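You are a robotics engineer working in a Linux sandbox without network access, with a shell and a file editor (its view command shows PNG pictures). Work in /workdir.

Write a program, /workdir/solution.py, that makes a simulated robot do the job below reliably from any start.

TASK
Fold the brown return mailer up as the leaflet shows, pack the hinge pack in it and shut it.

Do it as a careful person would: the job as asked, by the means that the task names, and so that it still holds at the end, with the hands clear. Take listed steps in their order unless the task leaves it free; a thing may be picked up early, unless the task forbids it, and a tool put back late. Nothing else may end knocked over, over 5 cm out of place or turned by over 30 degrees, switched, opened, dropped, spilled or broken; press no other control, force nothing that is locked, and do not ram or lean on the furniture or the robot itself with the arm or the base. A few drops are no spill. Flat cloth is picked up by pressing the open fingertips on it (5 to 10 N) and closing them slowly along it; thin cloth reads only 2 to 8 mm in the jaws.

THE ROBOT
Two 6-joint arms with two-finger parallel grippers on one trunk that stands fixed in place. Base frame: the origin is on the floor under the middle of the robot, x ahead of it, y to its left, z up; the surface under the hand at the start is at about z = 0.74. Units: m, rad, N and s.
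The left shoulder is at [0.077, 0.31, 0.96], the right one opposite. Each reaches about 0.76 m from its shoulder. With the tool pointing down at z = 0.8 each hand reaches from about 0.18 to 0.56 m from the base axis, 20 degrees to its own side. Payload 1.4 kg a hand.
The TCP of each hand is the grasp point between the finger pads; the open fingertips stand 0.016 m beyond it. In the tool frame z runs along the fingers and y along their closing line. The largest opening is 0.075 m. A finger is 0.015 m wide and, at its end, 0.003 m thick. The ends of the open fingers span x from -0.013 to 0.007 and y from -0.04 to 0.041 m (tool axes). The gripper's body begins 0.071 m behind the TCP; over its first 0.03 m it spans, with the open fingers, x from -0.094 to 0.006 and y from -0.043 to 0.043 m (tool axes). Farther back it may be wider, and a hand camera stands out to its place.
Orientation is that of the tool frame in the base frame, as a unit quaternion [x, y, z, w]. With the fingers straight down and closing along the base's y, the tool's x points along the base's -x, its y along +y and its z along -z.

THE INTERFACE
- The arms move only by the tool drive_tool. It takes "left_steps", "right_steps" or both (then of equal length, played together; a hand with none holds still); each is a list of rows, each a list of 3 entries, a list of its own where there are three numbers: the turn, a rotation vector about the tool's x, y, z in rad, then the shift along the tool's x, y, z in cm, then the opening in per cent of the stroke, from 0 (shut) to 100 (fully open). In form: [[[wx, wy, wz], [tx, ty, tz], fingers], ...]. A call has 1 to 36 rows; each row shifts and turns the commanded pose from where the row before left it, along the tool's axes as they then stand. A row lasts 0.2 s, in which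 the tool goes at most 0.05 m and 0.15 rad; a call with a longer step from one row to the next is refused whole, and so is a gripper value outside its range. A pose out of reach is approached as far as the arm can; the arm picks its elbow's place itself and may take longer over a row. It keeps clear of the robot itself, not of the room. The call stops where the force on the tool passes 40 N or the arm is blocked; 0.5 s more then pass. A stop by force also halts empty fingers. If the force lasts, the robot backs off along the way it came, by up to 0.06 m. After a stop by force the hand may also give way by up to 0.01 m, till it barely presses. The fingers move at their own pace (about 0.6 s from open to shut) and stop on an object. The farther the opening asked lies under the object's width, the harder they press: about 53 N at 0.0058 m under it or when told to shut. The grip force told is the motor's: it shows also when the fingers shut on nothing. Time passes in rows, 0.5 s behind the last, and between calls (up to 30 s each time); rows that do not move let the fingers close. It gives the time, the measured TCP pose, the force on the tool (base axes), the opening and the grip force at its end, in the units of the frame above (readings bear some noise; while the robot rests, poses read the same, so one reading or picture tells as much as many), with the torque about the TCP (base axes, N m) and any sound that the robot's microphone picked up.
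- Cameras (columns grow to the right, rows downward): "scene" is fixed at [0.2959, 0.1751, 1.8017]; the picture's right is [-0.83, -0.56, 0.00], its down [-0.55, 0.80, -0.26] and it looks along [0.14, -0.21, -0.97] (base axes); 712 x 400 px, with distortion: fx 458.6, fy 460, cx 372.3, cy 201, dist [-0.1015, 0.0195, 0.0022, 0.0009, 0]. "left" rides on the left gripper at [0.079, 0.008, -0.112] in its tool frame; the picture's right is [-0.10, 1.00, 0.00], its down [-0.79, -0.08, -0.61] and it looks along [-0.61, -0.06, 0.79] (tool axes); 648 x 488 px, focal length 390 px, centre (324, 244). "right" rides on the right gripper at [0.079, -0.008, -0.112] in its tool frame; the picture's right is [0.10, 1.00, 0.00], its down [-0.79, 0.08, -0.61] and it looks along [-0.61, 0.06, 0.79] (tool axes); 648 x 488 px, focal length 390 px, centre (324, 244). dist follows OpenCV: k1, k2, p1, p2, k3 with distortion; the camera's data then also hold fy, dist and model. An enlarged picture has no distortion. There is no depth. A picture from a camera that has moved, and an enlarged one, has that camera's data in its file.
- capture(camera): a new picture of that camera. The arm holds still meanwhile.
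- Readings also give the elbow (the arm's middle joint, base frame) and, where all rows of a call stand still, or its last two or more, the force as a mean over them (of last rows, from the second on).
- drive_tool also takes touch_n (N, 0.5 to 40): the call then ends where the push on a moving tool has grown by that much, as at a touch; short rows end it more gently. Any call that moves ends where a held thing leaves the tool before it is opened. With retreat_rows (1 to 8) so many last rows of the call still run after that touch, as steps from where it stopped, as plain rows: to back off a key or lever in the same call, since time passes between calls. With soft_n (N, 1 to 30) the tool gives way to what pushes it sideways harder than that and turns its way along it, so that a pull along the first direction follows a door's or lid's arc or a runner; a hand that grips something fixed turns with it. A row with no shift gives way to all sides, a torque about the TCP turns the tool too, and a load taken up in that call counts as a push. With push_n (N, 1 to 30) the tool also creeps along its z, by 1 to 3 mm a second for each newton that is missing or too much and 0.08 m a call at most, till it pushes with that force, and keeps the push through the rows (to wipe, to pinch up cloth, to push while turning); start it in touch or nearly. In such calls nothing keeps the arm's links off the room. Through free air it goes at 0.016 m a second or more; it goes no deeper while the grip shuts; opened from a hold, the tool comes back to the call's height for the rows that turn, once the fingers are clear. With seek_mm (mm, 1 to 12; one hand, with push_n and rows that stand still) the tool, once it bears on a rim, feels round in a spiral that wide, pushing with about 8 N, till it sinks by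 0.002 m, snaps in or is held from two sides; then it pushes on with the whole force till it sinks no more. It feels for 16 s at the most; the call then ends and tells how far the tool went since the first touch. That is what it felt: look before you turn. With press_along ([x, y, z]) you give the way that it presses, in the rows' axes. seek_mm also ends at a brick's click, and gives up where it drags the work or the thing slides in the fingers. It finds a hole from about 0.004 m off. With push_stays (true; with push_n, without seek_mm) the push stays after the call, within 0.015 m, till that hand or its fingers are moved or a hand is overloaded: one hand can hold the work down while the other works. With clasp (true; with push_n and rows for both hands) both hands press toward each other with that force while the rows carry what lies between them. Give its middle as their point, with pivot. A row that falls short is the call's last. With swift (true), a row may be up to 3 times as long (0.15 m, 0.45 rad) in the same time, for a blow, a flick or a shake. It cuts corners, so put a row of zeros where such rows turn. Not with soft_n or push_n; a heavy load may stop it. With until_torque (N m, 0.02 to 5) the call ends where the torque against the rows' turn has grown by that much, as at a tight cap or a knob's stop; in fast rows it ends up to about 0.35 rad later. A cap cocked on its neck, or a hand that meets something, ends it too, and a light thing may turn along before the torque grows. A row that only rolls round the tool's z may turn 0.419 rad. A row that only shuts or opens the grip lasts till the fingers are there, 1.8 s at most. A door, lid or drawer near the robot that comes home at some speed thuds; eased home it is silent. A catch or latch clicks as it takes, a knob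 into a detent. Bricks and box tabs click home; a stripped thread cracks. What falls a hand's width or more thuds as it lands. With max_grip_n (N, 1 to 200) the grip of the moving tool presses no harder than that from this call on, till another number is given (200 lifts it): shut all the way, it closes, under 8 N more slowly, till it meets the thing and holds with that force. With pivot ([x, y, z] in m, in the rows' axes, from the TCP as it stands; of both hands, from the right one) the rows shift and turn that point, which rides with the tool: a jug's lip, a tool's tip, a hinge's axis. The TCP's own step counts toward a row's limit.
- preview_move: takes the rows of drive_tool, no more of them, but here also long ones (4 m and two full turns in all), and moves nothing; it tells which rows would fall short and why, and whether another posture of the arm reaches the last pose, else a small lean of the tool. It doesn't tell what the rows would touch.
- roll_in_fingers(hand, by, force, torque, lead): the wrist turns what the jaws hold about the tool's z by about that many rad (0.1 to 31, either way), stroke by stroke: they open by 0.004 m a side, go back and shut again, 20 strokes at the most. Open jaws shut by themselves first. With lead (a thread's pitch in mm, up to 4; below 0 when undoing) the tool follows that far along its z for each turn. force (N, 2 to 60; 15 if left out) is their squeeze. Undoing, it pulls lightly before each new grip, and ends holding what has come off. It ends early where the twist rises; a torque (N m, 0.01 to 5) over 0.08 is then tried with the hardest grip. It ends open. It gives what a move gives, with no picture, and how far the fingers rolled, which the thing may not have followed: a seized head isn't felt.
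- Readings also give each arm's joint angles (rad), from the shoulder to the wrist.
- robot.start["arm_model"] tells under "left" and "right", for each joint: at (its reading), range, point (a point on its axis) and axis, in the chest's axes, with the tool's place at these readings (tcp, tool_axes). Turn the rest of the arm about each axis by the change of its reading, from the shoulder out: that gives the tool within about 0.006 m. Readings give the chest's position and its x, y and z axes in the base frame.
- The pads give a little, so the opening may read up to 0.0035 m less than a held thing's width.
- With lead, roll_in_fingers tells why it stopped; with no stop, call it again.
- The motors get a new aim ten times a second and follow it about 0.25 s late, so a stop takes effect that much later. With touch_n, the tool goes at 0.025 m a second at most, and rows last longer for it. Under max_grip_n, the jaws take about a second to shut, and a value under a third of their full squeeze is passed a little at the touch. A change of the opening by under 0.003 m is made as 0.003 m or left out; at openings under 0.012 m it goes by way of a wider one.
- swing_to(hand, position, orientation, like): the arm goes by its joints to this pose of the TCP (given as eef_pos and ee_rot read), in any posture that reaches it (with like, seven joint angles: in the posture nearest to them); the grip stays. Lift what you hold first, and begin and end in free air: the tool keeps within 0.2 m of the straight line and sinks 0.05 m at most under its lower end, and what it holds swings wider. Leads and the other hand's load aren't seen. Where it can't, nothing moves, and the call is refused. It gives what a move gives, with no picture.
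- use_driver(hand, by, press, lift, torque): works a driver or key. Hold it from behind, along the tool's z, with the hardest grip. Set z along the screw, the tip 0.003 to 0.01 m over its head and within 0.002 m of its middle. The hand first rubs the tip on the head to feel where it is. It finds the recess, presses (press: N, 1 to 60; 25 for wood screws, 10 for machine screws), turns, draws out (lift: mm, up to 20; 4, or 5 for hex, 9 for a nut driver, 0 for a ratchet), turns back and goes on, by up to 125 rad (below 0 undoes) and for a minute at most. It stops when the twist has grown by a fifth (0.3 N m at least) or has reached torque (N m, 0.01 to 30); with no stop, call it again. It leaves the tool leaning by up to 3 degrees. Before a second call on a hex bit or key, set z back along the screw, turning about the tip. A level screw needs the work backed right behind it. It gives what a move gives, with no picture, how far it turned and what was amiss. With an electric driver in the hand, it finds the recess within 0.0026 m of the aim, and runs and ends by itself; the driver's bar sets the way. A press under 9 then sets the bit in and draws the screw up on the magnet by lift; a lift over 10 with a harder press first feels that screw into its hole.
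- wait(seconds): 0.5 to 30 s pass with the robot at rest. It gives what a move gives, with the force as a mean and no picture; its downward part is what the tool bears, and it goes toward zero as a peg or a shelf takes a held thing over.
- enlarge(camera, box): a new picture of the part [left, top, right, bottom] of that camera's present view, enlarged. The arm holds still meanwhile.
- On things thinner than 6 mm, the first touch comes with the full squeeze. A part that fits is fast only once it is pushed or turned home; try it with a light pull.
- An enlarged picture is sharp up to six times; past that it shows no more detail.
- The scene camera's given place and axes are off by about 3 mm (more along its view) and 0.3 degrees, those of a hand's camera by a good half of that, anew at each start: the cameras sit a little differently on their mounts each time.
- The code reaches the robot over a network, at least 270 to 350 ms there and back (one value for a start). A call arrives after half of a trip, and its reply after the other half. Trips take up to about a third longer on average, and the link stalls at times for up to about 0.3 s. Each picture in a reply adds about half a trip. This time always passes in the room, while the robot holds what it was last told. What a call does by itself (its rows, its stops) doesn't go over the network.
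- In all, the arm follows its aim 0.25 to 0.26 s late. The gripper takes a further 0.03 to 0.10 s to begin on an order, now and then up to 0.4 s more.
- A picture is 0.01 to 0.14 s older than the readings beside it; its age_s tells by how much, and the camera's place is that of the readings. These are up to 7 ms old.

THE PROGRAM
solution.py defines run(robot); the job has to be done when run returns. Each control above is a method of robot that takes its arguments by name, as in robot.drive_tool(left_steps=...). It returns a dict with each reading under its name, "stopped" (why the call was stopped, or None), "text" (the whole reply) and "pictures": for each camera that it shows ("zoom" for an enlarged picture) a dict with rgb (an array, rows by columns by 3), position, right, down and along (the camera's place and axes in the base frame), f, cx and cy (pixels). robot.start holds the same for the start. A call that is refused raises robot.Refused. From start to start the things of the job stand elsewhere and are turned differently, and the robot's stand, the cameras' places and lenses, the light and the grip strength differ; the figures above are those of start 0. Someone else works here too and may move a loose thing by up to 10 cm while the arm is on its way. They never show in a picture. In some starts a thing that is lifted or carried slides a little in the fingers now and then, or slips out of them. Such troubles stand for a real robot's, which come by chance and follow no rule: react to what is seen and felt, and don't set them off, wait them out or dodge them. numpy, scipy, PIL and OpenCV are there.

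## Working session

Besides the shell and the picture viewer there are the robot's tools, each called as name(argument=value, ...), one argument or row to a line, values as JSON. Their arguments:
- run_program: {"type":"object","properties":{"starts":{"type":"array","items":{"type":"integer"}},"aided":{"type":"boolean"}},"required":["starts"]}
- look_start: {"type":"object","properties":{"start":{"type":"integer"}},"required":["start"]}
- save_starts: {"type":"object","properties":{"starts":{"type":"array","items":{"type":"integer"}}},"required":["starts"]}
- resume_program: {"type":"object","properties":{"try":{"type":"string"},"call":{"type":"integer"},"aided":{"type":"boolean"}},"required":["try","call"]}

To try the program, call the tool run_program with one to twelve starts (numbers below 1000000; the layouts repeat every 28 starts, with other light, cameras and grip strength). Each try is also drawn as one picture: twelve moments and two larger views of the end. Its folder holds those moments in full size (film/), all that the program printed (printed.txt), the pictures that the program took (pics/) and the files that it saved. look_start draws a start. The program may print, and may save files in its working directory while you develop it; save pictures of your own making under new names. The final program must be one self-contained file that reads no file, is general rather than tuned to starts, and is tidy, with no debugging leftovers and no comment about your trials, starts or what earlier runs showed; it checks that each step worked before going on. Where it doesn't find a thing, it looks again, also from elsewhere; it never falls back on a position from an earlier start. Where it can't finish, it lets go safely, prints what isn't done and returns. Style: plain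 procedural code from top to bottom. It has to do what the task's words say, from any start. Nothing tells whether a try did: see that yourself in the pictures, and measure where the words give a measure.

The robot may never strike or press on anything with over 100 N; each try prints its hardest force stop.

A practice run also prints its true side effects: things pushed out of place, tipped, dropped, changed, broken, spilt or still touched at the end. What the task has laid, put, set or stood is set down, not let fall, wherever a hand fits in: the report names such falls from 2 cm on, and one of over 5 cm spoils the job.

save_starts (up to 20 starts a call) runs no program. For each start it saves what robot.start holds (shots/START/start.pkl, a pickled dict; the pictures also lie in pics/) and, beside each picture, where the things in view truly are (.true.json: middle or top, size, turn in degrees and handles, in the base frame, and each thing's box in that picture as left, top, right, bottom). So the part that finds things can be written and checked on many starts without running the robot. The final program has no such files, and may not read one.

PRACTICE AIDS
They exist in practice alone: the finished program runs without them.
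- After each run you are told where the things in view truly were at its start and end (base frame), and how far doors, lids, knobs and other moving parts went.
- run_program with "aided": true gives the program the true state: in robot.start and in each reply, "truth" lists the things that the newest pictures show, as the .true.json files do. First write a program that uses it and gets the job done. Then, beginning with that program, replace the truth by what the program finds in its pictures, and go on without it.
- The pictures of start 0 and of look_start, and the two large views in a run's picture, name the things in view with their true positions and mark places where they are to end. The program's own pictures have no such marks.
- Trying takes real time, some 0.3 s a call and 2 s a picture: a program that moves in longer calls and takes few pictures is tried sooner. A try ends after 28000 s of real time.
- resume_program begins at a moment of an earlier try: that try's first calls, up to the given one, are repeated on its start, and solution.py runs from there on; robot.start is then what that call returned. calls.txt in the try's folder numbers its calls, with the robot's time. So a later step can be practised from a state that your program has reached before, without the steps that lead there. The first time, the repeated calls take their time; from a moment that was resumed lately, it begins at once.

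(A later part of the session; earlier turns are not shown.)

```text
truly, at the end (base frame, m): brown return mailer middle [0.429, -0.003, 0.741], turned -149.0 degrees; hinge pack middle [0.443, -0.024, 0.756], turned -150.0 degrees; brown return mailer inside top [0.431, -0.006, 0.743], turned -149.0 degrees; brown return mailer right wall top middle [0.351, -0.049, 0.795], turned to 80.3 degrees (shut 90.0, open 0.0); brown return mailer right outer wall middle [0.348, -0.05, 0.768], turned to 89.6 degrees (shut 90.0, open 0.0); brown return mailer right inner wall middle [0.355, -0.047, 0.77], turned to 98.8 degrees (shut 90.0, open 0.0); brown return mailer right lid wing middle [0.358, -0.045, 0.773], turned to 88.8 degrees (shut 90.0, open 0.0); brown return mailer front wall middle [0.401, 0.044, 0.768], turned to 89.1 degrees (shut 90.0, open 0.0); brown return mailer tuck flap middle [0.403, 0.041, 0.767], turned to 88.3 degrees (shut 90.0, open 0.0); brown return mailer back wall middle [0.456, -0.049, 0.768], turned to 91.3 degrees (shut 90.0, open 0.0); brown return mailer left wall top middle [0.507, 0.043, 0.795], turned to 79.5 degrees (shut 90.0, open 0.0); brown return mailer lid middle [0.429, -0.003, 0.792], turned to 91.2 degrees (shut 90.0, open 0.0); brown return mailer left lid wing middle [0.5, 0.039, 0.773], turned to 88.8 degrees (shut 90.0, open 0.0); brown return mailer left inner wall middle [0.503, 0.041, 0.77], turned to 99.6 degrees (shut 90.0, open 0.0); brown return mailer left outer wall middle [0.51, 0.045, 0.768], turned to 89.6 degrees (shut 90.0, open 0.0)
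truly, parts that move: brown return mailer right front ear turns from 90 (shut) to 0 (open) degrees: -0 at the start, -0 to 166.1 on the way, 89.5 at the end; brown return mailer front wall turns from 90 (shut) to 0 (open) degrees: 0 at the start, -0.1 to 114.4 on the way, 89.1 at the end; brown return mailer right outer wall turns from 90 (shut) to 0 (open) degrees: -0 at the start, -0 to 90.5 on the way, 89.6 at the end; brown return mailer right wall top turns from 90 (shut) to 0 (open) degrees: 0 at the start, -0.1 to 98.7 on the way, 80.3 at the end; brown return mailer right inner wall turns from 90 (shut) to 0 (open) degrees: 0 at the start, 0 to 110.3 on the way, 98.8 at the end; brown return mailer right back ear turns from 90 (shut) to 0 (open) degrees: -0 at the start, -15.2 to 160.1 on the way, 89.5 at the end; brown return mailer left front ear turns from 90 (shut) to 0 (open) degrees: -0 at the start, -0 to 168.3 on the way, 89.5 at the end; brown return mailer back wall turns from 90 (shut) to 0 (open) degrees: -0 at the start, -0 to 143.3 on the way, 91.3 at the end
The mailer is folded, packed and shut.

start 1007: the program ran to its end; ended at 1151 s after 580 calls; force stops 0; side effects: none; picture: runs/095_start1007/film.png
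truly, at the start (base frame, m): brown return mailer middle [0.438, -0.102, 0.741], turned -58.0 degrees; hinge pack middle [0.611, 0.147, 0.753], turned -87.0 degrees; brown return mailer inside top [0.442, -0.1, 0.743], turned -58.0 degrees; brown return mailer right front ear middle [0.431, -0.241, 0.741], turned to -0.0 degrees (shut 90.0, open 0.0); brown return mailer front wall middle [0.37, -0.145, 0.741], turned to 0.0 degrees (shut 90.0, open 0.0); brown return mailer right outer wall middle [0.501, -0.204, 0.741], turned to -0.0 degrees (shut 90.0, open 0.0); brown return mailer right wall top middle [0.517, -0.23, 0.741], turned to 0.0 degrees (shut 90.0, open 0.0); brown return mailer right inner wall middle [0.533, -0.255, 0.741], turned to 0.0 degrees (shut 90.0, open 0.0); brown return mailer left front ear middle [0.311, -0.048, 0.741], turned to -0.0 degrees (shut 90.0, open 0.0); brown return mailer right back ear middle [0.565, -0.157, 0.741], turned to 0.0 degrees (shut 90.0, open 0.0); brown return mailer back wall middle [0.507, -0.06, 0.741], turned to -0.0 degrees (shut 90.0, open 0.0); brown return mailer left outer wall middle [0.375, 0.0, 0.741], turned to -0.0 degrees (shut 90.0, open 0.0); brown return mailer left wall top middle [0.36, 0.025, 0.741], turned to 0.0 degrees (shut 90.0, open 0.0); brown return mailer left back ear middle [0.446, 0.036, 0.741], turned to 0.0 degrees (shut 90.0, open 0.0); brown return mailer left inner wall middle [0.344, 0.05, 0.741], turned to 0.0 degrees (shut 90.0, open 0.0); brown return mailer right lid wing middle [0.628, -0.104, 0.741], turned to 0.0 degrees (shut 90.0, open 0.0)
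truly, at the end (base frame, m): brown return mailer middle [0.431, -0.008, 0.741], turned -150.0 degrees; hinge pack middle [0.441, -0.032, 0.756], turned -150.0 degrees; brown return mailer inside top [0.433, -0.012, 0.743], turned -150.0 degrees; brown return mailer right wall top middle [0.353, -0.053, 0.795], turned to 81.4 degrees (shut 90.0, open 0.0); brown return mailer right outer wall middle [0.35, -0.054, 0.768], turned to 89.5 degrees (shut 90.0, open 0.0); brown return mailer right inner wall middle [0.356, -0.051, 0.77], turned to 97.8 degrees (shut 90.0, open 0.0); brown return mailer right lid wing middle [0.36, -0.049, 0.773], turned to 88.8 degrees (shut 90.0, open 0.0); brown return mailer front wall middle [0.404, 0.039, 0.768], turned to 89.2 degrees (shut 90.0, open 0.0); brown return mailer tuck flap middle [0.406, 0.037, 0.767], turned to 88.2 degrees (shut 90.0, open 0.0); brown return mailer back wall middle [0.458, -0.055, 0.768], turned to 91.3 degrees (shut 90.0, open 0.0); brown return mailer lid middle [0.432, -0.008, 0.792], turned to 91.3 degrees (shut 90.0, open 0.0); brown return mailer left wall top middle [0.51, 0.036, 0.795], turned to 80.8 degrees (shut 90.0, open 0.0)
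truly, parts that move: brown return mailer right front ear turns from 90 (shut) to 0 (open) degrees: -0 at the start, -0 to 168 on the way, 89.5 at the end; brown return mailer front wall turns from 90 (shut) to 0 (open) degrees: 0 at the start, -0.1 to 113.5 on the way, 89.2 at the end; brown return mailer right outer wall turns from 90 (shut) to 0 (open) degrees: -0 at the start, -0.1 to 90.5 on the way, 89.5 at the end; brown return mailer right wall top turns from 90 (shut) to 0 (open) degrees: 0 at the start, -0.1 to 99.3 on the way, 81.4 at the end; brown return mailer right inner wall turns from 90 (shut) to 0 (open) degrees: 0 at the start, 0 to 110.2 on the way, 97.8 at the end; brown return mailer left front ear turns from 90 (shut) to 0 (open) degrees: -0 at the start, -0 to 169.8 on the way, 89.5 at the end; brown return mailer right back ear turns from 90 (shut) to 0 (open) degrees: 0 at the start, -16.7 to 154.7 on the way, 89.5 at the end; brown return mailer back wall turns from 90 (shut) to 0 (open) degrees: -0 at the start, -0 to 143.7 on the way, 91.3 at the end
The mailer is folded, packed and shut.

start 1008: the program ran to its end; ended at 1214 s after 586 calls; force stops 0; side effects: none; picture: runs/095_start1008/film.png
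truly, at the start (base frame, m): brown return mailer middle [0.395, -0.1, 0.741], turned -95.0 degrees; hinge pack middle [0.508, 0.188, 0.753], turned -88.0 degrees; brown return mailer inside top [0.399, -0.101, 0.743], turned -95.0 degrees; brown return mailer right front ear middle [0.307, -0.207, 0.741], turned to -0.0 degrees (shut 90.0, open 0.0); brown return mailer front wall middle [0.315, -0.094, 0.741], turned to -0.0 degrees (shut 90.0, open 0.0); brown return mailer right outer wall middle [0.385, -0.22, 0.741], turned to -0.0 degrees (shut 90.0, open 0.0); brown return mailer right wall top middle [0.383, -0.25, 0.741], turned to 0.0 degrees (shut 90.0, open 0.0); brown return mailer right inner wall middle [0.381, -0.279, 0.741], turned to 0.0 degrees (shut 90.0, open 0.0); brown return mailer right back ear middle [0.465, -0.22, 0.741], turned to 0.0 degrees (shut 90.0, open 0.0); brown return mailer back wall middle [0.475, -0.107, 0.741], turned to -0.0 degrees (shut 90.0, open 0.0); brown return mailer left front ear middle [0.325, 0.019, 0.741], turned to -0.0 degrees (shut 90.0, open 0.0); brown return mailer left outer wall middle [0.404, 0.019, 0.741], turned to -0.0 degrees (shut 90.0, open 0.0); brown return mailer left wall top middle [0.406, 0.049, 0.741], turned to 0.0 degrees (shut 90.0, open 0.0); brown return mailer right lid wing middle [0.547, -0.214, 0.741], turned to 0.0 degrees (shut 90.0, open 0.0); brown return mailer left back ear middle [0.483, 0.007, 0.741], turned to 0.0 degrees (shut 90.0, open 0.0); brown return mailer lid middle [0.554, -0.113, 0.741], turned to -0.0 degrees (shut 90.0, open 0.0)
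truly, at the end (base frame, m): brown return mailer middle [0.439, -0.005, 0.741], turned -149.0 degrees; hinge pack middle [0.446, -0.031, 0.756], turned -149.0 degrees; brown return mailer inside top [0.441, -0.009, 0.743], turned -149.0 degrees; brown return mailer right wall top middle [0.362, -0.052, 0.795], turned to 81.0 degrees (shut 90.0, open 0.0); brown return mailer right outer wall middle [0.359, -0.054, 0.768], turned to 89.5 degrees (shut 90.0, open 0.0); brown return mailer right inner wall middle [0.365, -0.05, 0.77], turned to 98.2 degrees (shut 90.0, open 0.0); brown return mailer right lid wing middle [0.369, -0.048, 0.773], turned to 88.8 degrees (shut 90.0, open 0.0); seat cover middle [0.562, -0.669, 0.798], its own corners [[0.432, -0.786, 0.799], [0.68, -0.791, 0.799], [0.687, -0.559, 0.799], [0.439, -0.554, 0.799]], 100% lying open; stool seat board middle [0.56, -0.67, 0.789], turned 0.0 degrees; brown return mailer front wall middle [0.411, 0.041, 0.768], turned to 89.1 degrees (shut 90.0, open 0.0); brown return mailer tuck flap middle [0.412, 0.039, 0.767], turned to 88.3 degrees (shut 90.0, open 0.0); brown return mailer back wall middle [0.467, -0.051, 0.768], turned to 91.3 degrees (shut 90.0, open 0.0); brown return mailer lid middle [0.439, -0.006, 0.792], turned to 91.2 degrees (shut 90.0, open 0.0); brown return mailer left wall top middle [0.516, 0.042, 0.795], turned to 77.4 degrees (shut 90.0, open 0.0)
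truly, parts that move: brown return mailer right front ear turns from 90 (shut) to 0 (open) degrees: -0 at the start, -0 to 171 on the way, 89.5 at the end; brown return mailer front wall turns from 90 (shut) to 0 (open) degrees: -0 at the start, -0.1 to 114.9 on the way, 89.1 at the end; brown return mailer right outer wall turns from 90 (shut) to 0 (open) degrees: -0 at the start, -0 to 90.5 on the way, 89.5 at the end; brown return mailer right wall top turns from 90 (shut) to 0 (open) degrees: 0 at the start, -0.1 to 99.2 on the way, 81 at the end; brown return mailer right inner wall turns from 90 (shut) to 0 (open) degrees: 0 at the start, 0 to 108.6 on the way, 98.2 at the end; brown return mailer right back ear turns from 90 (shut) to 0 (open) degrees: 0 at the start, -13.4 to 154.7 on the way, 89.5 at the end; brown return mailer back wall turns from 90 (shut) to 0 (open) degrees: -0 at the start, -0 to 142.5 on the way, 91.3 at the end; brown return mailer left front ear turns from 90 (shut) to 0 (open) degrees: -0 at the start, -0 to 169 on the way, 89.5 at the end
Trying to pack the hinge pack: the hinge pack isn't in the jaws.
The mailer is folded, packed and shut.

start 1009: the program ran to its end; ended at 926 s after 451 calls; force stops 0; side effects: none; picture: runs/095_start1009/film.png
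truly, at the start (base frame, m): brown return mailer middle [0.449, -0.132, 0.741], turned -120.0 degrees; hinge pack middle [0.634, 0.132, 0.753], turned -91.0 degrees; brown return mailer inside top [0.453, -0.134, 0.743], turned -120.0 degrees; brown return mailer right front ear middle [0.324, -0.191, 0.741], turned to -0.0 degrees (shut 90.0, open 0.0); brown return mailer right outer wall middle [0.389, -0.237, 0.741], turned to -0.0 degrees (shut 90.0, open 0.0); brown return mailer front wall middle [0.38, -0.092, 0.741], turned to 0.0 degrees (shut 90.0, open 0.0); brown return mailer right wall top middle [0.374, -0.262, 0.741], turned to 0.0 degrees (shut 90.0, open 0.0); brown return mailer right inner wall middle [0.36, -0.288, 0.741], turned to 0.0 degrees (shut 90.0, open 0.0); brown return mailer right back ear middle [0.461, -0.27, 0.741], turned to 0.0 degrees (shut 90.0, open 0.0); brown return mailer back wall middle [0.519, -0.173, 0.741], turned to -0.0 degrees (shut 90.0, open 0.0); brown return mailer left front ear middle [0.437, 0.005, 0.741], turned to -0.0 degrees (shut 90.0, open 0.0); brown return mailer left outer wall middle [0.509, -0.028, 0.741], turned to -0.0 degrees (shut 90.0, open 0.0); brown return mailer right lid wing middle [0.538, -0.3, 0.741], turned to 0.0 degrees (shut 90.0, open 0.0); brown return mailer lid middle [0.587, -0.212, 0.741], turned to -0.0 degrees (shut 90.0, open 0.0); brown return mailer left wall top middle [0.524, -0.003, 0.741], turned to 0.0 degrees (shut 90.0, open 0.0); brown return mailer left back ear middle [0.574, -0.074, 0.741], turned to 0.0 degrees (shut 90.0, open 0.0)
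truly, at the end (base frame, m): brown return mailer middle [0.416, 0.01, 0.741], turned -90.0 degrees; hinge pack middle [0.627, 0.23, 0.753], turned -90.0 degrees; brown return mailer inside top [0.42, 0.01, 0.743], turned -90.0 degrees; brown return mailer left lid wing middle [0.472, 0.111, 0.848], turned to 1.1 degrees (shut 90.0, open 0.0); brown return mailer left wall top middle [0.416, 0.1, 0.795], turned to 81.3 degrees (shut 90.0, open 0.0); brown return mailer left outer wall middle [0.416, 0.104, 0.768], turned to 89.5 degrees (shut 90.0, open 0.0); brown return mailer left inner wall middle [0.416, 0.097, 0.77], turned to 97.9 degrees (shut 90.0, open 0.0); brown return mailer right lid wing middle [0.471, -0.092, 0.848], turned to -1.4 degrees (shut 90.0, open 0.0); brown return mailer right wall top middle [0.415, -0.08, 0.795], turned to 80.4 degrees (shut 90.0, open 0.0); brown return mailer right front ear middle [0.384, -0.08, 0.767], turned to 89.5 degrees (shut 90.0, open 0.0); brown return mailer right outer wall middle [0.415, -0.083, 0.768], turned to 89.5 degrees (shut 90.0, open 0.0); brown return mailer right inner wall middle [0.415, -0.076, 0.77], turned to 98.7 degrees (shut 90.0, open 0.0); brown return mailer right back ear middle [0.446, -0.08, 0.767], turned to 89.5 degrees (shut 90.0, open 0.0); brown return mailer front wall middle [0.361, 0.011, 0.768], turned to 89.6 degrees (shut 90.0, open 0.0); brown return mailer tuck flap middle [0.473, 0.01, 0.922], turned to -0.0 degrees (shut 90.0, open 0.0); brown return mailer lid middle [0.472, 0.01, 0.847], turned to -0.0 degrees (shut 90.0, open 0.0)
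truly, parts that move: brown return mailer right front ear turns from 90 (shut) to 0 (open) degrees: -0 at the start, -0 to 164.2 on the way, 89.5 at the end; brown return mailer right outer wall turns from 90 (shut) to 0 (open) degrees: -0 at the start, -0 to 90.5 on the way, 89.5 at the end; brown return mailer front wall turns from 90 (shut) to 0 (open) degrees: 0 at the start, 0 to 113.8 on the way, 89.6 at the end; brown return mailer right wall top turns from 90 (shut) to 0 (open) degrees: 0 at the start, -0.1 to 98.9 on the way, 80.4 at the end; brown return mailer right inner wall turns from 90 (shut) to 0 (open) degrees: 0 at the start, 0 to 110 on the way, 98.7 at the end; brown return mailer right back ear turns from 90 (shut) to 0 (open) degrees: 0 at the start, -26.6 to 155 on the way, 89.5 at the end; brown return mailer back wall turns from 90 (shut) to 0 (open) degrees: -0 at the start, -0 to 147.3 on the way, 88.9 at the end; brown return mailer left front ear turns from 90 (shut) to 0 (open) degrees: -0 at the start, -0 to 166.6 on the way, 89.5 at the end
Trying to pack the hinge pack: the hinge pack lies out of reach.
Trying to pack the hinge pack: the hinge pack lies out of reach.
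Trying to pack the hinge pack: the hinge pack lies out of reach.
Trying to pack the hinge pack: the hinge pack lies out of reach.
Not done: pack the hinge pack; fold the right wing; fold the left wing; fold the flap; shut the lid

start 1010: the program ran to its end; ended at 1258 s after 610 calls; force stops 0; side effects: none; picture: runs/095_start1010/film.png
truly, at the start (base frame, m): brown return mailer middle [0.363, -0.149, 0.741], turned 15.0 degrees; hinge pack middle [0.574, 0.07, 0.753], turned -89.0 degrees; brown return mailer inside top [0.362, -0.145, 0.743], turned 15.0 degrees; brown return mailer front wall middle [0.383, -0.226, 0.741], turned to 0.0 degrees (shut 90.0, open 0.0); brown return mailer left front ear middle [0.273, -0.254, 0.741], turned to -0.0 degrees (shut 90.0, open 0.0); brown return mailer left outer wall middle [0.247, -0.179, 0.741], turned to -0.0 degrees (shut 90.0, open 0.0); brown return mailer left wall top middle [0.218, -0.186, 0.741], turned to -0.0 degrees (shut 90.0, open 0.0); brown return mailer left inner wall middle [0.19, -0.194, 0.741], turned to -0.0 degrees (shut 90.0, open 0.0); brown return mailer back wall middle [0.343, -0.071, 0.741], turned to -0.0 degrees (shut 90.0, open 0.0); brown return mailer left back ear middle [0.233, -0.1, 0.741], turned to 0.0 degrees (shut 90.0, open 0.0); brown return mailer right front ear middle [0.493, -0.197, 0.741], turned to -0.0 degrees (shut 90.0, open 0.0); brown return mailer right outer wall middle [0.479, -0.119, 0.741], turned to -0.0 degrees (shut 90.0, open 0.0); brown return mailer right wall top middle [0.508, -0.111, 0.741], turned to 0.0 degrees (shut 90.0, open 0.0); brown return mailer right back ear middle [0.453, -0.044, 0.741], turned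 to 0.0 degrees (shut 90.0, open 0.0); brown return mailer lid middle [0.323, 0.006, 0.741], turned to -0.0 degrees (shut 90.0, open 0.0); brown return mailer left lid wing middle [0.225, -0.019, 0.741], turned to 0.0 degrees (shut 90.0, open 0.0)
truly, at the end (base frame, m): brown return mailer middle [0.431, -0.007, 0.741], turned -151.0 degrees; hinge pack middle [0.44, -0.032, 0.756], turned -151.0 degrees; brown return mailer inside top [0.433, -0.01, 0.743], turned -151.0 degrees; brown return mailer right wall top middle [0.353, -0.051, 0.795], turned to 82.7 degrees (shut 90.0, open 0.0); brown return mailer right outer wall middle [0.35, -0.052, 0.768], turned to 89.5 degrees (shut 90.0, open 0.0); brown return mailer right inner wall middle [0.356, -0.049, 0.769], turned to 96.4 degrees (shut 90.0, open 0.0); brown return mailer right lid wing middle [0.36, -0.047, 0.773], turned to 88.8 degrees (shut 90.0, open 0.0); brown return mailer front wall middle [0.405, 0.041, 0.768], turned to 89.2 degrees (shut 90.0, open 0.0); brown return mailer back wall middle [0.458, -0.053, 0.768], turned to 91.3 degrees (shut 90.0, open 0.0); brown return mailer tuck flap middle [0.406, 0.038, 0.767], turned to 88.2 degrees (shut 90.0, open 0.0); brown return mailer lid middle [0.432, -0.007, 0.792], turned to 91.3 degrees (shut 90.0, open 0.0); brown return mailer left wall top middle [0.51, 0.037, 0.795], turned to 80.6 degrees (shut 90.0, open 0.0)
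truly, parts that move: brown return mailer front wall turns from 90 (shut) to 0 (open) degrees: 0 at the start, -0.1 to 114.2 on the way, 89.2 at the end; brown return mailer left front ear turns from 90 (shut) to 0 (open) degrees: -0 at the start, -0 to 164.7 on the way, 89.5 at the end; brown return mailer left outer wall turns from 90 (shut) to 0 (open) degrees: -0 at the start, -0.2 to 90.6 on the way, 89.5 at the end; brown return mailer left wall top turns from 90 (shut) to 0 (open) degrees: -0 at the start, -0.1 to 94.5 on the way, 80.6 at the end; brown return mailer left inner wall turns from 90 (shut) to 0 (open) degrees: -0 at the start, -0 to 104 on the way, 98.5 at the end; brown return mailer back wall turns from 90 (shut) to 0 (open) degrees: -0 at the start, -0 to 143.7 on the way, 91.3 at the end; brown return mailer left back ear turns from 90 (shut) to 0 (open) degrees: 0 at the start, -16.5 to 150.8 on the way, 89.5 at the end; brown return mailer right front ear turns from 90 (shut) to 0 (open) degrees: -0 at the start, -0 to 164.2 on the way, 89.5 at the end
The mailer is folded, packed and shut.

start 1011: the program ran to its end; ended at 1253 s after 607 calls; force stops 0; side effects: none; picture: runs/095_start1011/film.png
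truly, at the start (base frame, m): brown return mailer middle [0.402, -0.065, 0.741], turned -105.0 degrees; hinge pack middle [0.549, 0.185, 0.753], turned -89.0 degrees; brown return mailer inside top [0.406, -0.066, 0.743], turned -105.0 degrees; brown return mailer right front ear middle [0.297, -0.154, 0.741], turned to -0.0 degrees (shut 90.0, open 0.0); brown return mailer front wall middle [0.325, -0.044, 0.741], turned to 0.0 degrees (shut 90.0, open 0.0); brown return mailer right outer wall middle [0.371, -0.181, 0.741], turned to -0.0 degrees (shut 90.0, open 0.0); brown return mailer right wall top middle [0.363, -0.209, 0.741], turned to 0.0 degrees (shut 90.0, open 0.0); brown return mailer right inner wall middle [0.356, -0.238, 0.741], turned to 0.0 degrees (shut 90.0, open 0.0); brown return mailer right back ear middle [0.449, -0.195, 0.741], turned to 0.0 degrees (shut 90.0, open 0.0); brown return mailer back wall middle [0.48, -0.086, 0.741], turned to -0.0 degrees (shut 90.0, open 0.0); brown return mailer left front ear middle [0.356, 0.065, 0.741], turned to -0.0 degrees (shut 90.0, open 0.0); brown return mailer left outer wall middle [0.434, 0.051, 0.741], turned to -0.0 degrees (shut 90.0, open 0.0); brown return mailer right lid wing middle [0.531, -0.204, 0.741], turned to 0.0 degrees (shut 90.0, open 0.0); brown return mailer left wall top middle [0.442, 0.08, 0.741], turned to 0.0 degrees (shut 90.0, open 0.0); brown return mailer lid middle [0.556, -0.106, 0.741], turned to -0.0 degrees (shut 90.0, open 0.0); brown return mailer left back ear middle [0.508, 0.024, 0.741], turned to 0.0 degrees (shut 90.0, open 0.0)
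truly, at the end (base frame, m): brown return mailer middle [0.436, 0.0, 0.741], turned -150.0 degrees; hinge pack middle [0.447, -0.023, 0.756], turned -150.0 degrees; brown return mailer inside top [0.438, -0.004, 0.743], turned -150.0 degrees; brown return mailer right wall top middle [0.358, -0.045, 0.795], turned to 80.8 degrees (shut 90.0, open 0.0); brown return mailer right outer wall middle [0.355, -0.046, 0.768], turned to 89.5 degrees (shut 90.0, open 0.0); brown return mailer right inner wall middle [0.361, -0.043, 0.77], turned to 98.3 degrees (shut 90.0, open 0.0); brown return mailer right lid wing middle [0.365, -0.041, 0.773], turned to 88.8 degrees (shut 90.0, open 0.0); brown return mailer front wall middle [0.409, 0.047, 0.768], turned to 89.1 degrees (shut 90.0, open 0.0); brown return mailer tuck flap middle [0.411, 0.045, 0.767], turned to 88.3 degrees (shut 90.0, open 0.0); brown return mailer back wall middle [0.463, -0.047, 0.768], turned to 91.3 degrees (shut 90.0, open 0.0); seat cover middle [0.612, -0.669, 0.798], its own corners [[0.482, -0.786, 0.799], [0.73, -0.791, 0.799], [0.737, -0.559, 0.799], [0.489, -0.554, 0.799]], 100% lying open; stool seat board middle [0.61, -0.67, 0.789], turned 0.0 degrees; brown return mailer left wall top middle [0.515, 0.044, 0.795], turned to 80.8 degrees (shut 90.0, open 0.0); brown return mailer lid middle [0.436, 0.0, 0.792], turned to 91.2 degrees (shut 90.0, open 0.0); brown return mailer left lid wing middle [0.508, 0.04, 0.773], turned to 88.8 degrees (shut 90.0, open 0.0); brown return mailer left inner wall middle [0.511, 0.042, 0.77], turned to 98.3 degrees (shut 90.0, open 0.0)
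truly, parts that move: brown return mailer right front ear turns from 90 (shut) to 0 (open) degrees: -0 at the start, -0 to 164.5 on the way, 89.5 at the end; brown return mailer front wall turns from 90 (shut) to 0 (open) degrees: 0 at the start, -0.1 to 113.8 on the way, 89.1 at the end; brown return mailer right outer wall turns from 90 (shut) to 0 (open) degrees: -0 at the start, -0 to 90.5 on the way, 89.5 at the end; brown return mailer right wall top turns from 90 (shut) to 0 (open) degrees: 0 at the start, 0 to 99.1 on the way, 80.8 at the end; brown return mailer right inner wall turns from 90 (shut) to 0 (open) degrees: 0 at the start, 0 to 108.4 on the way, 98.3 at the end; brown return mailer right back ear turns from 90 (shut) to 0 (open) degrees: 0 at the start, -15.3 to 159.5 on the way, 89.5 at the end; brown return mailer back wall turns from 90 (shut) to 0 (open) degrees: -0 at the start, -0 to 143.4 on the way, 91.3 at the end; brown return mailer left front ear turns from 90 (shut) to 0 (open) degrees: -0 at the start, -0 to 169.4 on the way, 89.5 at the end
The mailer is folded, packed and shut.

start 1012: the program ran to its end; ended at 1195 s after 589 calls; force stops 0; side effects: none; picture: runs/095_start1012/film.png
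truly, at the start (base frame, m): brown return mailer middle [0.474, -0.082, 0.741], turned -94.0 degrees; hinge pack middle [0.659, 0.146, 0.753], turned -92.0 degrees; brown return mailer inside top [0.478, -0.082, 0.743], turned -94.0 degrees; brown return mailer right front ear middle [0.386, -0.189, 0.741], turned to -0.0 degrees (shut 90.0, open 0.0); brown return mailer front wall middle [0.394, -0.076, 0.741], turned to 0.0 degrees (shut 90.0, open 0.0); brown return mailer right outer wall middle [0.465, -0.202, 0.741], turned to -0.0 degrees (shut 90.0, open 0.0); brown return mailer right wall top middle [0.462, -0.232, 0.741], turned to 0.0 degrees (shut 90.0, open 0.0); brown return mailer right inner wall middle [0.46, -0.261, 0.741], turned to 0.0 degrees (shut 90.0, open 0.0); brown return mailer left front ear middle [0.404, 0.037, 0.741], turned to -0.0 degrees (shut 90.0, open 0.0); brown return mailer right back ear middle [0.544, -0.201, 0.741], turned to 0.0 degrees (shut 90.0, open 0.0); brown return mailer back wall middle [0.554, -0.088, 0.741], turned to -0.0 degrees (shut 90.0, open 0.0); brown return mailer left outer wall middle [0.483, 0.037, 0.741], turned to -0.0 degrees (shut 90.0, open 0.0); brown return mailer left wall top middle [0.485, 0.067, 0.741], turned to 0.0 degrees (shut 90.0, open 0.0); brown return mailer left inner wall middle [0.487, 0.096, 0.741], turned to 0.0 degrees (shut 90.0, open 0.0); brown return mailer left back ear middle [0.561, 0.025, 0.741], turned to 0.0 degrees (shut 90.0, open 0.0); brown return mailer right lid wing middle [0.626, -0.195, 0.741], turned to 0.0 degrees (shut 90.0, open 0.0)
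truly, at the end (base frame, m): brown return mailer middle [0.421, -0.007, 0.741], turned -151.0 degrees; hinge pack middle [0.427, -0.033, 0.756], turned -151.0 degrees; brown return mailer inside top [0.423, -0.01, 0.743], turned -151.0 degrees; brown return mailer right wall top middle [0.343, -0.051, 0.795], turned to 80.0 degrees (shut 90.0, open 0.0); brown return mailer right outer wall middle [0.34, -0.053, 0.768], turned to 89.6 degrees (shut 90.0, open 0.0); brown return mailer right inner wall middle [0.346, -0.049, 0.77], turned to 99.1 degrees (shut 90.0, open 0.0); brown return mailer right lid wing middle [0.35, -0.047, 0.773], turned to 88.8 degrees (shut 90.0, open 0.0); brown return mailer front wall middle [0.395, 0.041, 0.768], turned to 89.2 degrees (shut 90.0, open 0.0); brown return mailer tuck flap middle [0.396, 0.038, 0.767], turned to 88.3 degrees (shut 90.0, open 0.0); brown return mailer back wall middle [0.447, -0.053, 0.768], turned to 91.3 degrees (shut 90.0, open 0.0); brown return mailer left wall top middle [0.5, 0.037, 0.795], turned to 80.5 degrees (shut 90.0, open 0.0); brown return mailer lid middle [0.421, -0.007, 0.792], turned to 91.2 degrees (shut 90.0, open 0.0); brown return mailer left lid wing middle [0.493, 0.033, 0.773], turned to 88.8 degrees (shut 90.0, open 0.0); brown return mailer left inner wall middle [0.497, 0.036, 0.77], turned to 98.7 degrees (shut 90.0, open 0.0); brown return mailer left outer wall middle [0.503, 0.039, 0.768], turned to 89.5 degrees (shut 90.0, open 0.0)
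truly, parts that move: brown return mailer right front ear turns from 90 (shut) to 0 (open) degrees: -0 at the start, -0 to 162.5 on the way, 89.5 at the end; brown return mailer front wall turns from 90 (shut) to 0 (open) degrees: 0 at the start, -0.1 to 114.2 on the way, 89.2 at the end; brown return mailer right outer wall turns from 90 (shut) to 0 (open) degrees: -0 at the start, -0.3 to 90.5 on the way, 89.6 at the end; brown return mailer right wall top turns from 90 (shut) to 0 (open) degrees: 0 at the start, 0 to 99.3 on the way, 80 at the end; brown return mailer right inner wall turns from 90 (shut) to 0 (open) degrees: 0 at the start, 0 to 104.8 on the way, 99.1 at the end; brown return mailer left front ear turns from 90 (shut) to 0 (open) degrees: -0 at the start, -0 to 167.8 on the way, 89.5 at the end; brown return mailer right back ear turns from 90 (shut) to 0 (open) degrees: 0 at the start, -21.2 to 159.9 on the way, 89.5 at the end; brown return mailer back wall turns from 90 (shut) to 0 (open) degrees: -0 at the start, -0 to 145.4 on the way, 91.3 at the end
The mailer is folded, packed and shut.

start 1013: the program ran to its end; ended at 1150 s after 568 calls; force stops 0; side effects: none; picture: runs/095_start1013/film.png
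truly, at the start (base frame, m): brown return mailer middle [0.461, 0.019, 0.741], turned -110.0 degrees; hinge pack middle [0.605, 0.215, 0.753], turned -90.0 degrees; brown return mailer inside top [0.465, 0.018, 0.743], turned -110.0 degrees; brown return mailer right front ear middle [0.348, -0.061, 0.741], turned to -0.0 degrees (shut 90.0, open 0.0); brown return mailer right wall top middle [0.411, -0.122, 0.741], turned to 0.0 degrees (shut 90.0, open 0.0); brown return mailer right inner wall middle [0.401, -0.149, 0.741], turned to 0.0 degrees (shut 90.0, open 0.0); brown return mailer right outer wall middle [0.421, -0.094, 0.741], turned to -0.0 degrees (shut 90.0, open 0.0); brown return mailer front wall middle [0.386, 0.046, 0.741], turned to 0.0 degrees (shut 90.0, open 0.0); brown return mailer right back ear middle [0.497, -0.114, 0.741], turned to 0.0 degrees (shut 90.0, open 0.0); brown return mailer left front ear middle [0.425, 0.153, 0.741], turned to -0.0 degrees (shut 90.0, open 0.0); brown return mailer back wall middle [0.537, -0.008, 0.741], turned to -0.0 degrees (shut 90.0, open 0.0); brown return mailer right lid wing middle [0.578, -0.13, 0.741], turned to 0.0 degrees (shut 90.0, open 0.0); brown return mailer left outer wall middle [0.501, 0.132, 0.741], turned to -0.0 degrees (shut 90.0, open 0.0); brown return mailer left wall top middle [0.511, 0.16, 0.741], turned to 0.0 degrees (shut 90.0, open 0.0); brown return mailer left inner wall middle [0.521, 0.188, 0.741], turned to 0.0 degrees (shut 90.0, open 0.0); brown return mailer lid middle [0.611, -0.034, 0.741], turned to -0.0 degrees (shut 90.0, open 0.0)
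truly, at the end (base frame, m): brown return mailer middle [0.43, 0.0, 0.741], turned -149.0 degrees; hinge pack middle [0.439, -0.025, 0.756], turned -149.0 degrees; brown return mailer inside top [0.432, -0.004, 0.743], turned -149.0 degrees; brown return mailer right wall top middle [0.352, -0.047, 0.795], turned to 79.7 degrees (shut 90.0, open 0.0); brown return mailer right outer wall middle [0.35, -0.049, 0.768], turned to 89.6 degrees (shut 90.0, open 0.0); brown return mailer right inner wall middle [0.356, -0.045, 0.77], turned to 99.4 degrees (shut 90.0, open 0.0); brown return mailer right lid wing middle [0.359, -0.043, 0.773], turned to 88.8 degrees (shut 90.0, open 0.0); brown return mailer front wall middle [0.401, 0.046, 0.768], turned to 89.2 degrees (shut 90.0, open 0.0); brown return mailer tuck flap middle [0.403, 0.044, 0.767], turned to 88.3 degrees (shut 90.0, open 0.0); brown return mailer back wall middle [0.457, -0.046, 0.768], turned to 91.3 degrees (shut 90.0, open 0.0); brown return mailer left wall top middle [0.507, 0.046, 0.795], turned to 82.4 degrees (shut 90.0, open 0.0); brown return mailer left lid wing middle [0.5, 0.042, 0.773], turned to 88.8 degrees (shut 90.0, open 0.0); brown return mailer left inner wall middle [0.504, 0.044, 0.769], turned to 96.8 degrees (shut 90.0, open 0.0); brown return mailer left outer wall middle [0.51, 0.048, 0.768], turned to 89.5 degrees (shut 90.0, open 0.0); brown return mailer lid middle [0.43, -0.001, 0.792], turned to 91.2 degrees (shut 90.0, open 0.0); seat cover middle [0.662, -0.619, 0.798], its own corners [[0.532, -0.736, 0.799], [0.78, -0.741, 0.799], [0.787, -0.509, 0.799], [0.539, -0.504, 0.799]], 100% lying open
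truly, parts that move: brown return mailer right front ear turns from 90 (shut) to 0 (open) degrees: -0 at the start, -0 to 168.8 on the way, 89.5 at the end; brown return mailer right wall top turns from 90 (shut) to 0 (open) degrees: 0 at the start, 0 to 99.3 on the way, 79.7 at the end; brown return mailer right inner wall turns from 90 (shut) to 0 (open) degrees: 0 at the start, 0 to 104.3 on the way, 99.4 at the end; brown return mailer right outer wall turns from 90 (shut) to 0 (open) degrees: -0 at the start, -0 to 90.5 on the way, 89.6 at the end; brown return mailer front wall turns from 90 (shut) to 0 (open) degrees: 0 at the start, -0.1 to 114.8 on the way, 89.2 at the end; brown return mailer right back ear turns from 90 (shut) to 0 (open) degrees: 0 at the start, -21.1 to 154.3 on the way, 89.5 at the end; brown return mailer left front ear turns from 90 (shut) to 0 (open) degrees: -0 at the start, -0 to 170.6 on the way, 89.5 at the end; brown return mailer back wall turns from 90 (shut) to 0 (open) degrees: -0 at the start, -0 to 145.4 on the way, 91.3 at the end
The mailer is folded, packed and shut.
```

```bash
cd /workdir; cp w/final.py w/good_095.py; w/sol "last=5,tries=1"; cat w/packsim.py
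```

```text
import sys; sys.path.insert(0,'/workdir/w')
from off import *
from multiprocessing import Pool
rec={}
F.come_to=lambda bot,h,P,*a:rec.update(a=P-0.015*UP)
F.goal=lambda bot,h,P,*a,**k:rec.update(b=P)
F.move=F.park=F.swung=lambda *a,**k:None
def wd(bot,*a): bot.pack=placed(PACK,*(bot.pack.origin+0.85*(rec['b']-rec['a']))[:2],yaw_of(bot.pack)); rec['log']+='d'
F.withdraw=wd; F.find_pack=lambda bot:bot.pack
def tp(bot,t): bot.pack=t; rec['log']+='T'; return 'left',t.origin,None
F.take_pack=tp; F.lay_pack=lambda *a:None
B5=state('085_start68',5).box
def one(a):
    run,seed=a; rng=np.random.default_rng(seed); bot=state(run,1); rec['log']=''; t=time.time()
    def shove():
        for _ in range(50):
            p=placed(PACK,*(bot.pack.origin+rng.uniform(.05,.1)*heading(rng.uniform(0,360)))[:2],yaw_of(bot.pack)+rng.normal(0,4))
            e=planar(corners(p)['pack']); o=np.concatenate([planar(c) for c in corners(bot.box).values()])
            if inland(bot,e).min()>-0.005 and room_at(bot,e).min()>0.01 and off_pack(p,o).min()>0.01: bot.pack=p; return
    if seed%3==1: shove()
    s=lambda:'(%.0f %.0f y%.0f)'%(*bot.pack.origin[:2]*1000,yaw_of(bot.pack))
    o=s(); F.set_pack_aside(bot); rec['log']+='|'; bot.box=FIRST_STAND; F.set_pack_aside(bot); o+=s()+' off %.0f '%(off_sweep(bot.pack)*1000); bad=off_sweep(bot.pack)<-0.005
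    bot.box=B5; rec['log']+='|'
    if seed%3==2: shove(); o+=s()
    for _ in range(4):
        if ease(bot,bot.pack)>0 or not F.draw_pack(bot,partial(ease,bot)): break
    bad|=ease(bot,bot.pack)<0
    return bad,run[4:],seed,o,rec['log'],s(),round(time.time()-t)
if __name__=='__main__':
    runs=['088_start96','088_start95','088_start92','088_start101','087_start81','087_start82','085_start70','087_start76']
    with Pool(os.cpu_count()) as p: R=p.map(one,[(r,s+30*i) for i,r in enumerate(runs) for s in [0,1,4,7,10,2,5,8,11,14,17]])
    print(len(R),'bad',sum(r[0] for r in R),'max time',max(r[-1] for r in R))
    for r in R:
        if r[0] or r[2]%30==0 or len(r[4])>6: print(*r)
```

run_program(
  starts=[1005,1009],
  aided=true,
)

```text
start 1005: the program ran to its end; ended at 904 s after 426 calls; force stops 0; side effects: none; picture: runs/096_start1005/film.png
truly, at the start (base frame, m): brown return mailer middle [0.463, -0.245, 0.741], turned -78.0 degrees; hinge pack middle [0.691, 0.018, 0.753], turned -89.0 degrees; brown return mailer inside top [0.467, -0.244, 0.743], turned -78.0 degrees; brown return mailer front wall middle [0.384, -0.261, 0.741], turned to 0.0 degrees (shut 90.0, open 0.0); brown return mailer left front ear middle [0.362, -0.15, 0.741], turned to -0.0 degrees (shut 90.0, open 0.0); brown return mailer right front ear middle [0.409, -0.372, 0.741], turned to -0.0 degrees (shut 90.0, open 0.0); brown return mailer left outer wall middle [0.439, -0.127, 0.741], turned to -0.0 degrees (shut 90.0, open 0.0); brown return mailer left wall top middle [0.432, -0.098, 0.741], turned to 0.0 degrees (shut 90.0, open 0.0); brown return mailer right outer wall middle [0.487, -0.362, 0.741], turned to -0.0 degrees (shut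 90.0, open 0.0); brown return mailer left inner wall middle [0.426, -0.069, 0.741], turned to 0.0 degrees (shut 90.0, open 0.0); brown return mailer right wall top middle [0.494, -0.392, 0.741], turned to 0.0 degrees (shut 90.0, open 0.0); brown return mailer back wall middle [0.542, -0.228, 0.741], turned to -0.0 degrees (shut 90.0, open 0.0); brown return mailer right inner wall middle [0.499, -0.42, 0.741], turned to 0.0 degrees (shut 90.0, open 0.0); brown return mailer left back ear middle [0.517, -0.118, 0.741], turned to 0.0 degrees (shut 90.0, open 0.0); brown return mailer right back ear middle [0.564, -0.34, 0.741], turned to 0.0 degrees (shut 90.0, open 0.0); brown return mailer lid middle [0.619, -0.212, 0.741], turned to -0.0 degrees (shut 90.0, open 0.0)
truly, at the end (base frame, m): brown return mailer middle [0.405, 0.009, 0.741], turned -86.0 degrees; hinge pack middle [0.406, 0.007, 0.756], turned 91.0 degrees; brown return mailer inside top [0.409, 0.009, 0.743], turned -86.0 degrees; brown return mailer left lid wing middle [0.455, 0.114, 0.848], turned to 1.4 degrees (shut 90.0, open 0.0); brown return mailer left wall top middle [0.4, 0.099, 0.795], turned to 81.6 degrees (shut 90.0, open 0.0); brown return mailer left outer wall middle [0.399, 0.103, 0.768], turned to 89.5 degrees (shut 90.0, open 0.0); brown return mailer left inner wall middle [0.4, 0.095, 0.769], turned to 97.5 degrees (shut 90.0, open 0.0); brown return mailer right wall top middle [0.411, -0.081, 0.795], turned to 81.0 degrees (shut 90.0, open 0.0); brown return mailer right lid wing middle [0.468, -0.088, 0.848], turned to -0.1 degrees (shut 90.0, open 0.0); brown return mailer right outer wall middle [0.411, -0.084, 0.768], turned to 89.5 degrees (shut 90.0, open 0.0);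 brown return mailer right inner wall middle [0.41, -0.077, 0.77], turned to 98.2 degrees (shut 90.0, open 0.0); brown return mailer tuck flap middle [0.464, 0.013, 0.922], turned to -1.4 degrees (shut 90.0, open 0.0); brown return mailer front wall middle [0.351, 0.006, 0.768], turned to 89.9 degrees (shut 90.0, open 0.0); brown return mailer lid middle [0.461, 0.013, 0.847], turned to -0.9 degrees (shut 90.0, open 0.0)
truly, parts that move: brown return mailer front wall turns from 90 (shut) to 0 (open) degrees: 0 at the start, 0 to 114.9 on the way, 89.9 at the end; brown return mailer left front ear turns from 90 (shut) to 0 (open) degrees: -0 at the start, -0 to 166.6 on the way, 89.5 at the end; brown return mailer right front ear turns from 90 (shut) to 0 (open) degrees: -0 at the start, -0 to 170.4 on the way, 89.5 at the end; brown return mailer left outer wall turns from 90 (shut) to 0 (open) degrees: -0 at the start, -0 to 90.6 on the way, 89.5 at the end; brown return mailer left wall top turns from 90 (shut) to 0 (open) degrees: 0 at the start, 0 to 94.4 on the way, 81.6 at the end; brown return mailer right outer wall turns from 90 (shut) to 0 (open) degrees: -0 at the start, -0.2 to 90.5 on the way, 89.5 at the end; brown return mailer left inner wall turns from 90 (shut) to 0 (open) degrees: 0 at the start, 0 to 109 on the way, 97.5 at the end; brown return mailer right wall top turns from 90 (shut) to 0 (open) degrees: 0 at the start, -0.1 to 99.3 on the way, 81 at the end

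start 1009: the program ran to its end; ended at 795 s after 379 calls; force stops 0; side effects: none; picture: runs/096_start1009/film.png
truly, at the start (base frame, m): brown return mailer middle [0.449, -0.132, 0.741], turned -120.0 degrees; hinge pack middle [0.634, 0.132, 0.753], turned -91.0 degrees; brown return mailer inside top [0.453, -0.134, 0.743], turned -120.0 degrees; brown return mailer right front ear middle [0.324, -0.191, 0.741], turned to -0.0 degrees (shut 90.0, open 0.0); brown return mailer right outer wall middle [0.389, -0.237, 0.741], turned to -0.0 degrees (shut 90.0, open 0.0); brown return mailer front wall middle [0.38, -0.092, 0.741], turned to 0.0 degrees (shut 90.0, open 0.0); brown return mailer right wall top middle [0.374, -0.262, 0.741], turned to 0.0 degrees (shut 90.0, open 0.0); brown return mailer right inner wall middle [0.36, -0.288, 0.741], turned to 0.0 degrees (shut 90.0, open 0.0); brown return mailer right back ear middle [0.461, -0.27, 0.741], turned to 0.0 degrees (shut 90.0, open 0.0); brown return mailer back wall middle [0.519, -0.173, 0.741], turned to -0.0 degrees (shut 90.0, open 0.0); brown return mailer left front ear middle [0.437, 0.005, 0.741], turned to -0.0 degrees (shut 90.0, open 0.0); brown return mailer left outer wall middle [0.509, -0.028, 0.741], turned to -0.0 degrees (shut 90.0, open 0.0); brown return mailer right lid wing middle [0.538, -0.3, 0.741], turned to 0.0 degrees (shut 90.0, open 0.0); brown return mailer lid middle [0.587, -0.212, 0.741], turned to -0.0 degrees (shut 90.0, open 0.0); brown return mailer left wall top middle [0.524, -0.003, 0.741], turned to 0.0 degrees (shut 90.0, open 0.0); brown return mailer left back ear middle [0.574, -0.074, 0.741], turned to 0.0 degrees (shut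 90.0, open 0.0)
truly, at the end (base frame, m): brown return mailer middle [0.41, -0.002, 0.741], turned -91.0 degrees; hinge pack middle [0.628, 0.23, 0.753], turned -90.0 degrees; brown return mailer inside top [0.414, -0.002, 0.743], turned -91.0 degrees; brown return mailer left lid wing middle [0.468, 0.098, 0.848], turned to 1.1 degrees (shut 90.0, open 0.0); brown return mailer left wall top middle [0.412, 0.088, 0.795], turned to 81.5 degrees (shut 90.0, open 0.0); brown return mailer left outer wall middle [0.412, 0.091, 0.768], turned to 89.5 degrees (shut 90.0, open 0.0); brown return mailer left inner wall middle [0.412, 0.084, 0.77], turned to 97.6 degrees (shut 90.0, open 0.0); brown return mailer lid middle [0.466, -0.003, 0.847], turned to 0.2 degrees (shut 90.0, open 0.0); brown return mailer back wall middle [0.465, -0.003, 0.768], turned to 89.0 degrees (shut 90.0, open 0.0); brown return mailer tuck flap middle [0.467, -0.003, 0.922], turned to -0.0 degrees (shut 90.0, open 0.0); first panel cam middle [0.85, 0.45, 0.836], turned to -0.0 degrees (shut 0.0, open 170.0); brown return mailer front wall middle [0.356, -0.001, 0.768], turned to 89.7 degrees (shut 90.0, open 0.0); brown return mailer right lid wing middle [0.464, -0.104, 0.848], turned to -1.4 degrees (shut 90.0, open 0.0); brown return mailer right wall top middle [0.408, -0.092, 0.795], turned to 78.4 degrees (shut 90.0, open 0.0); brown return mailer right front ear middle [0.377, -0.091, 0.767], turned to 89.5 degrees (shut 90.0, open 0.0); brown return mailer right outer wall middle [0.408, -0.096, 0.768], turned to 89.6 degrees (shut 90.0, open 0.0)
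truly, parts that move: brown return mailer right front ear turns from 90 (shut) to 0 (open) degrees: -0 at the start, -0 to 165.6 on the way, 89.5 at the end; brown return mailer right outer wall turns from 90 (shut) to 0 (open) degrees: -0 at the start, -0 to 90.5 on the way, 89.6 at the end; brown return mailer front wall turns from 90 (shut) to 0 (open) degrees: 0 at the start, 0 to 114 on the way, 89.7 at the end; brown return mailer right wall top turns from 90 (shut) to 0 (open) degrees: 0 at the start, -0.1 to 99.4 on the way, 78.4 at the end; brown return mailer right inner wall turns from 90 (shut) to 0 (open) degrees: 0 at the start, 0 to 105.9 on the way, 100.7 at the end; brown return mailer right back ear turns from 90 (shut) to 0 (open) degrees: 0 at the start, -20.7 to 154.5 on the way, 89.5 at the end; brown return mailer back wall turns from 90 (shut) to 0 (open) degrees: -0 at the start, -0 to 145.2 on the way, 89 at the end; brown return mailer left front ear turns from 90 (shut) to 0 (open) degrees: -0 at the start, -0 to 167.2 on the way, 89.5 at the end
TROUBLE 5 the hinge pack lies out of reach
```

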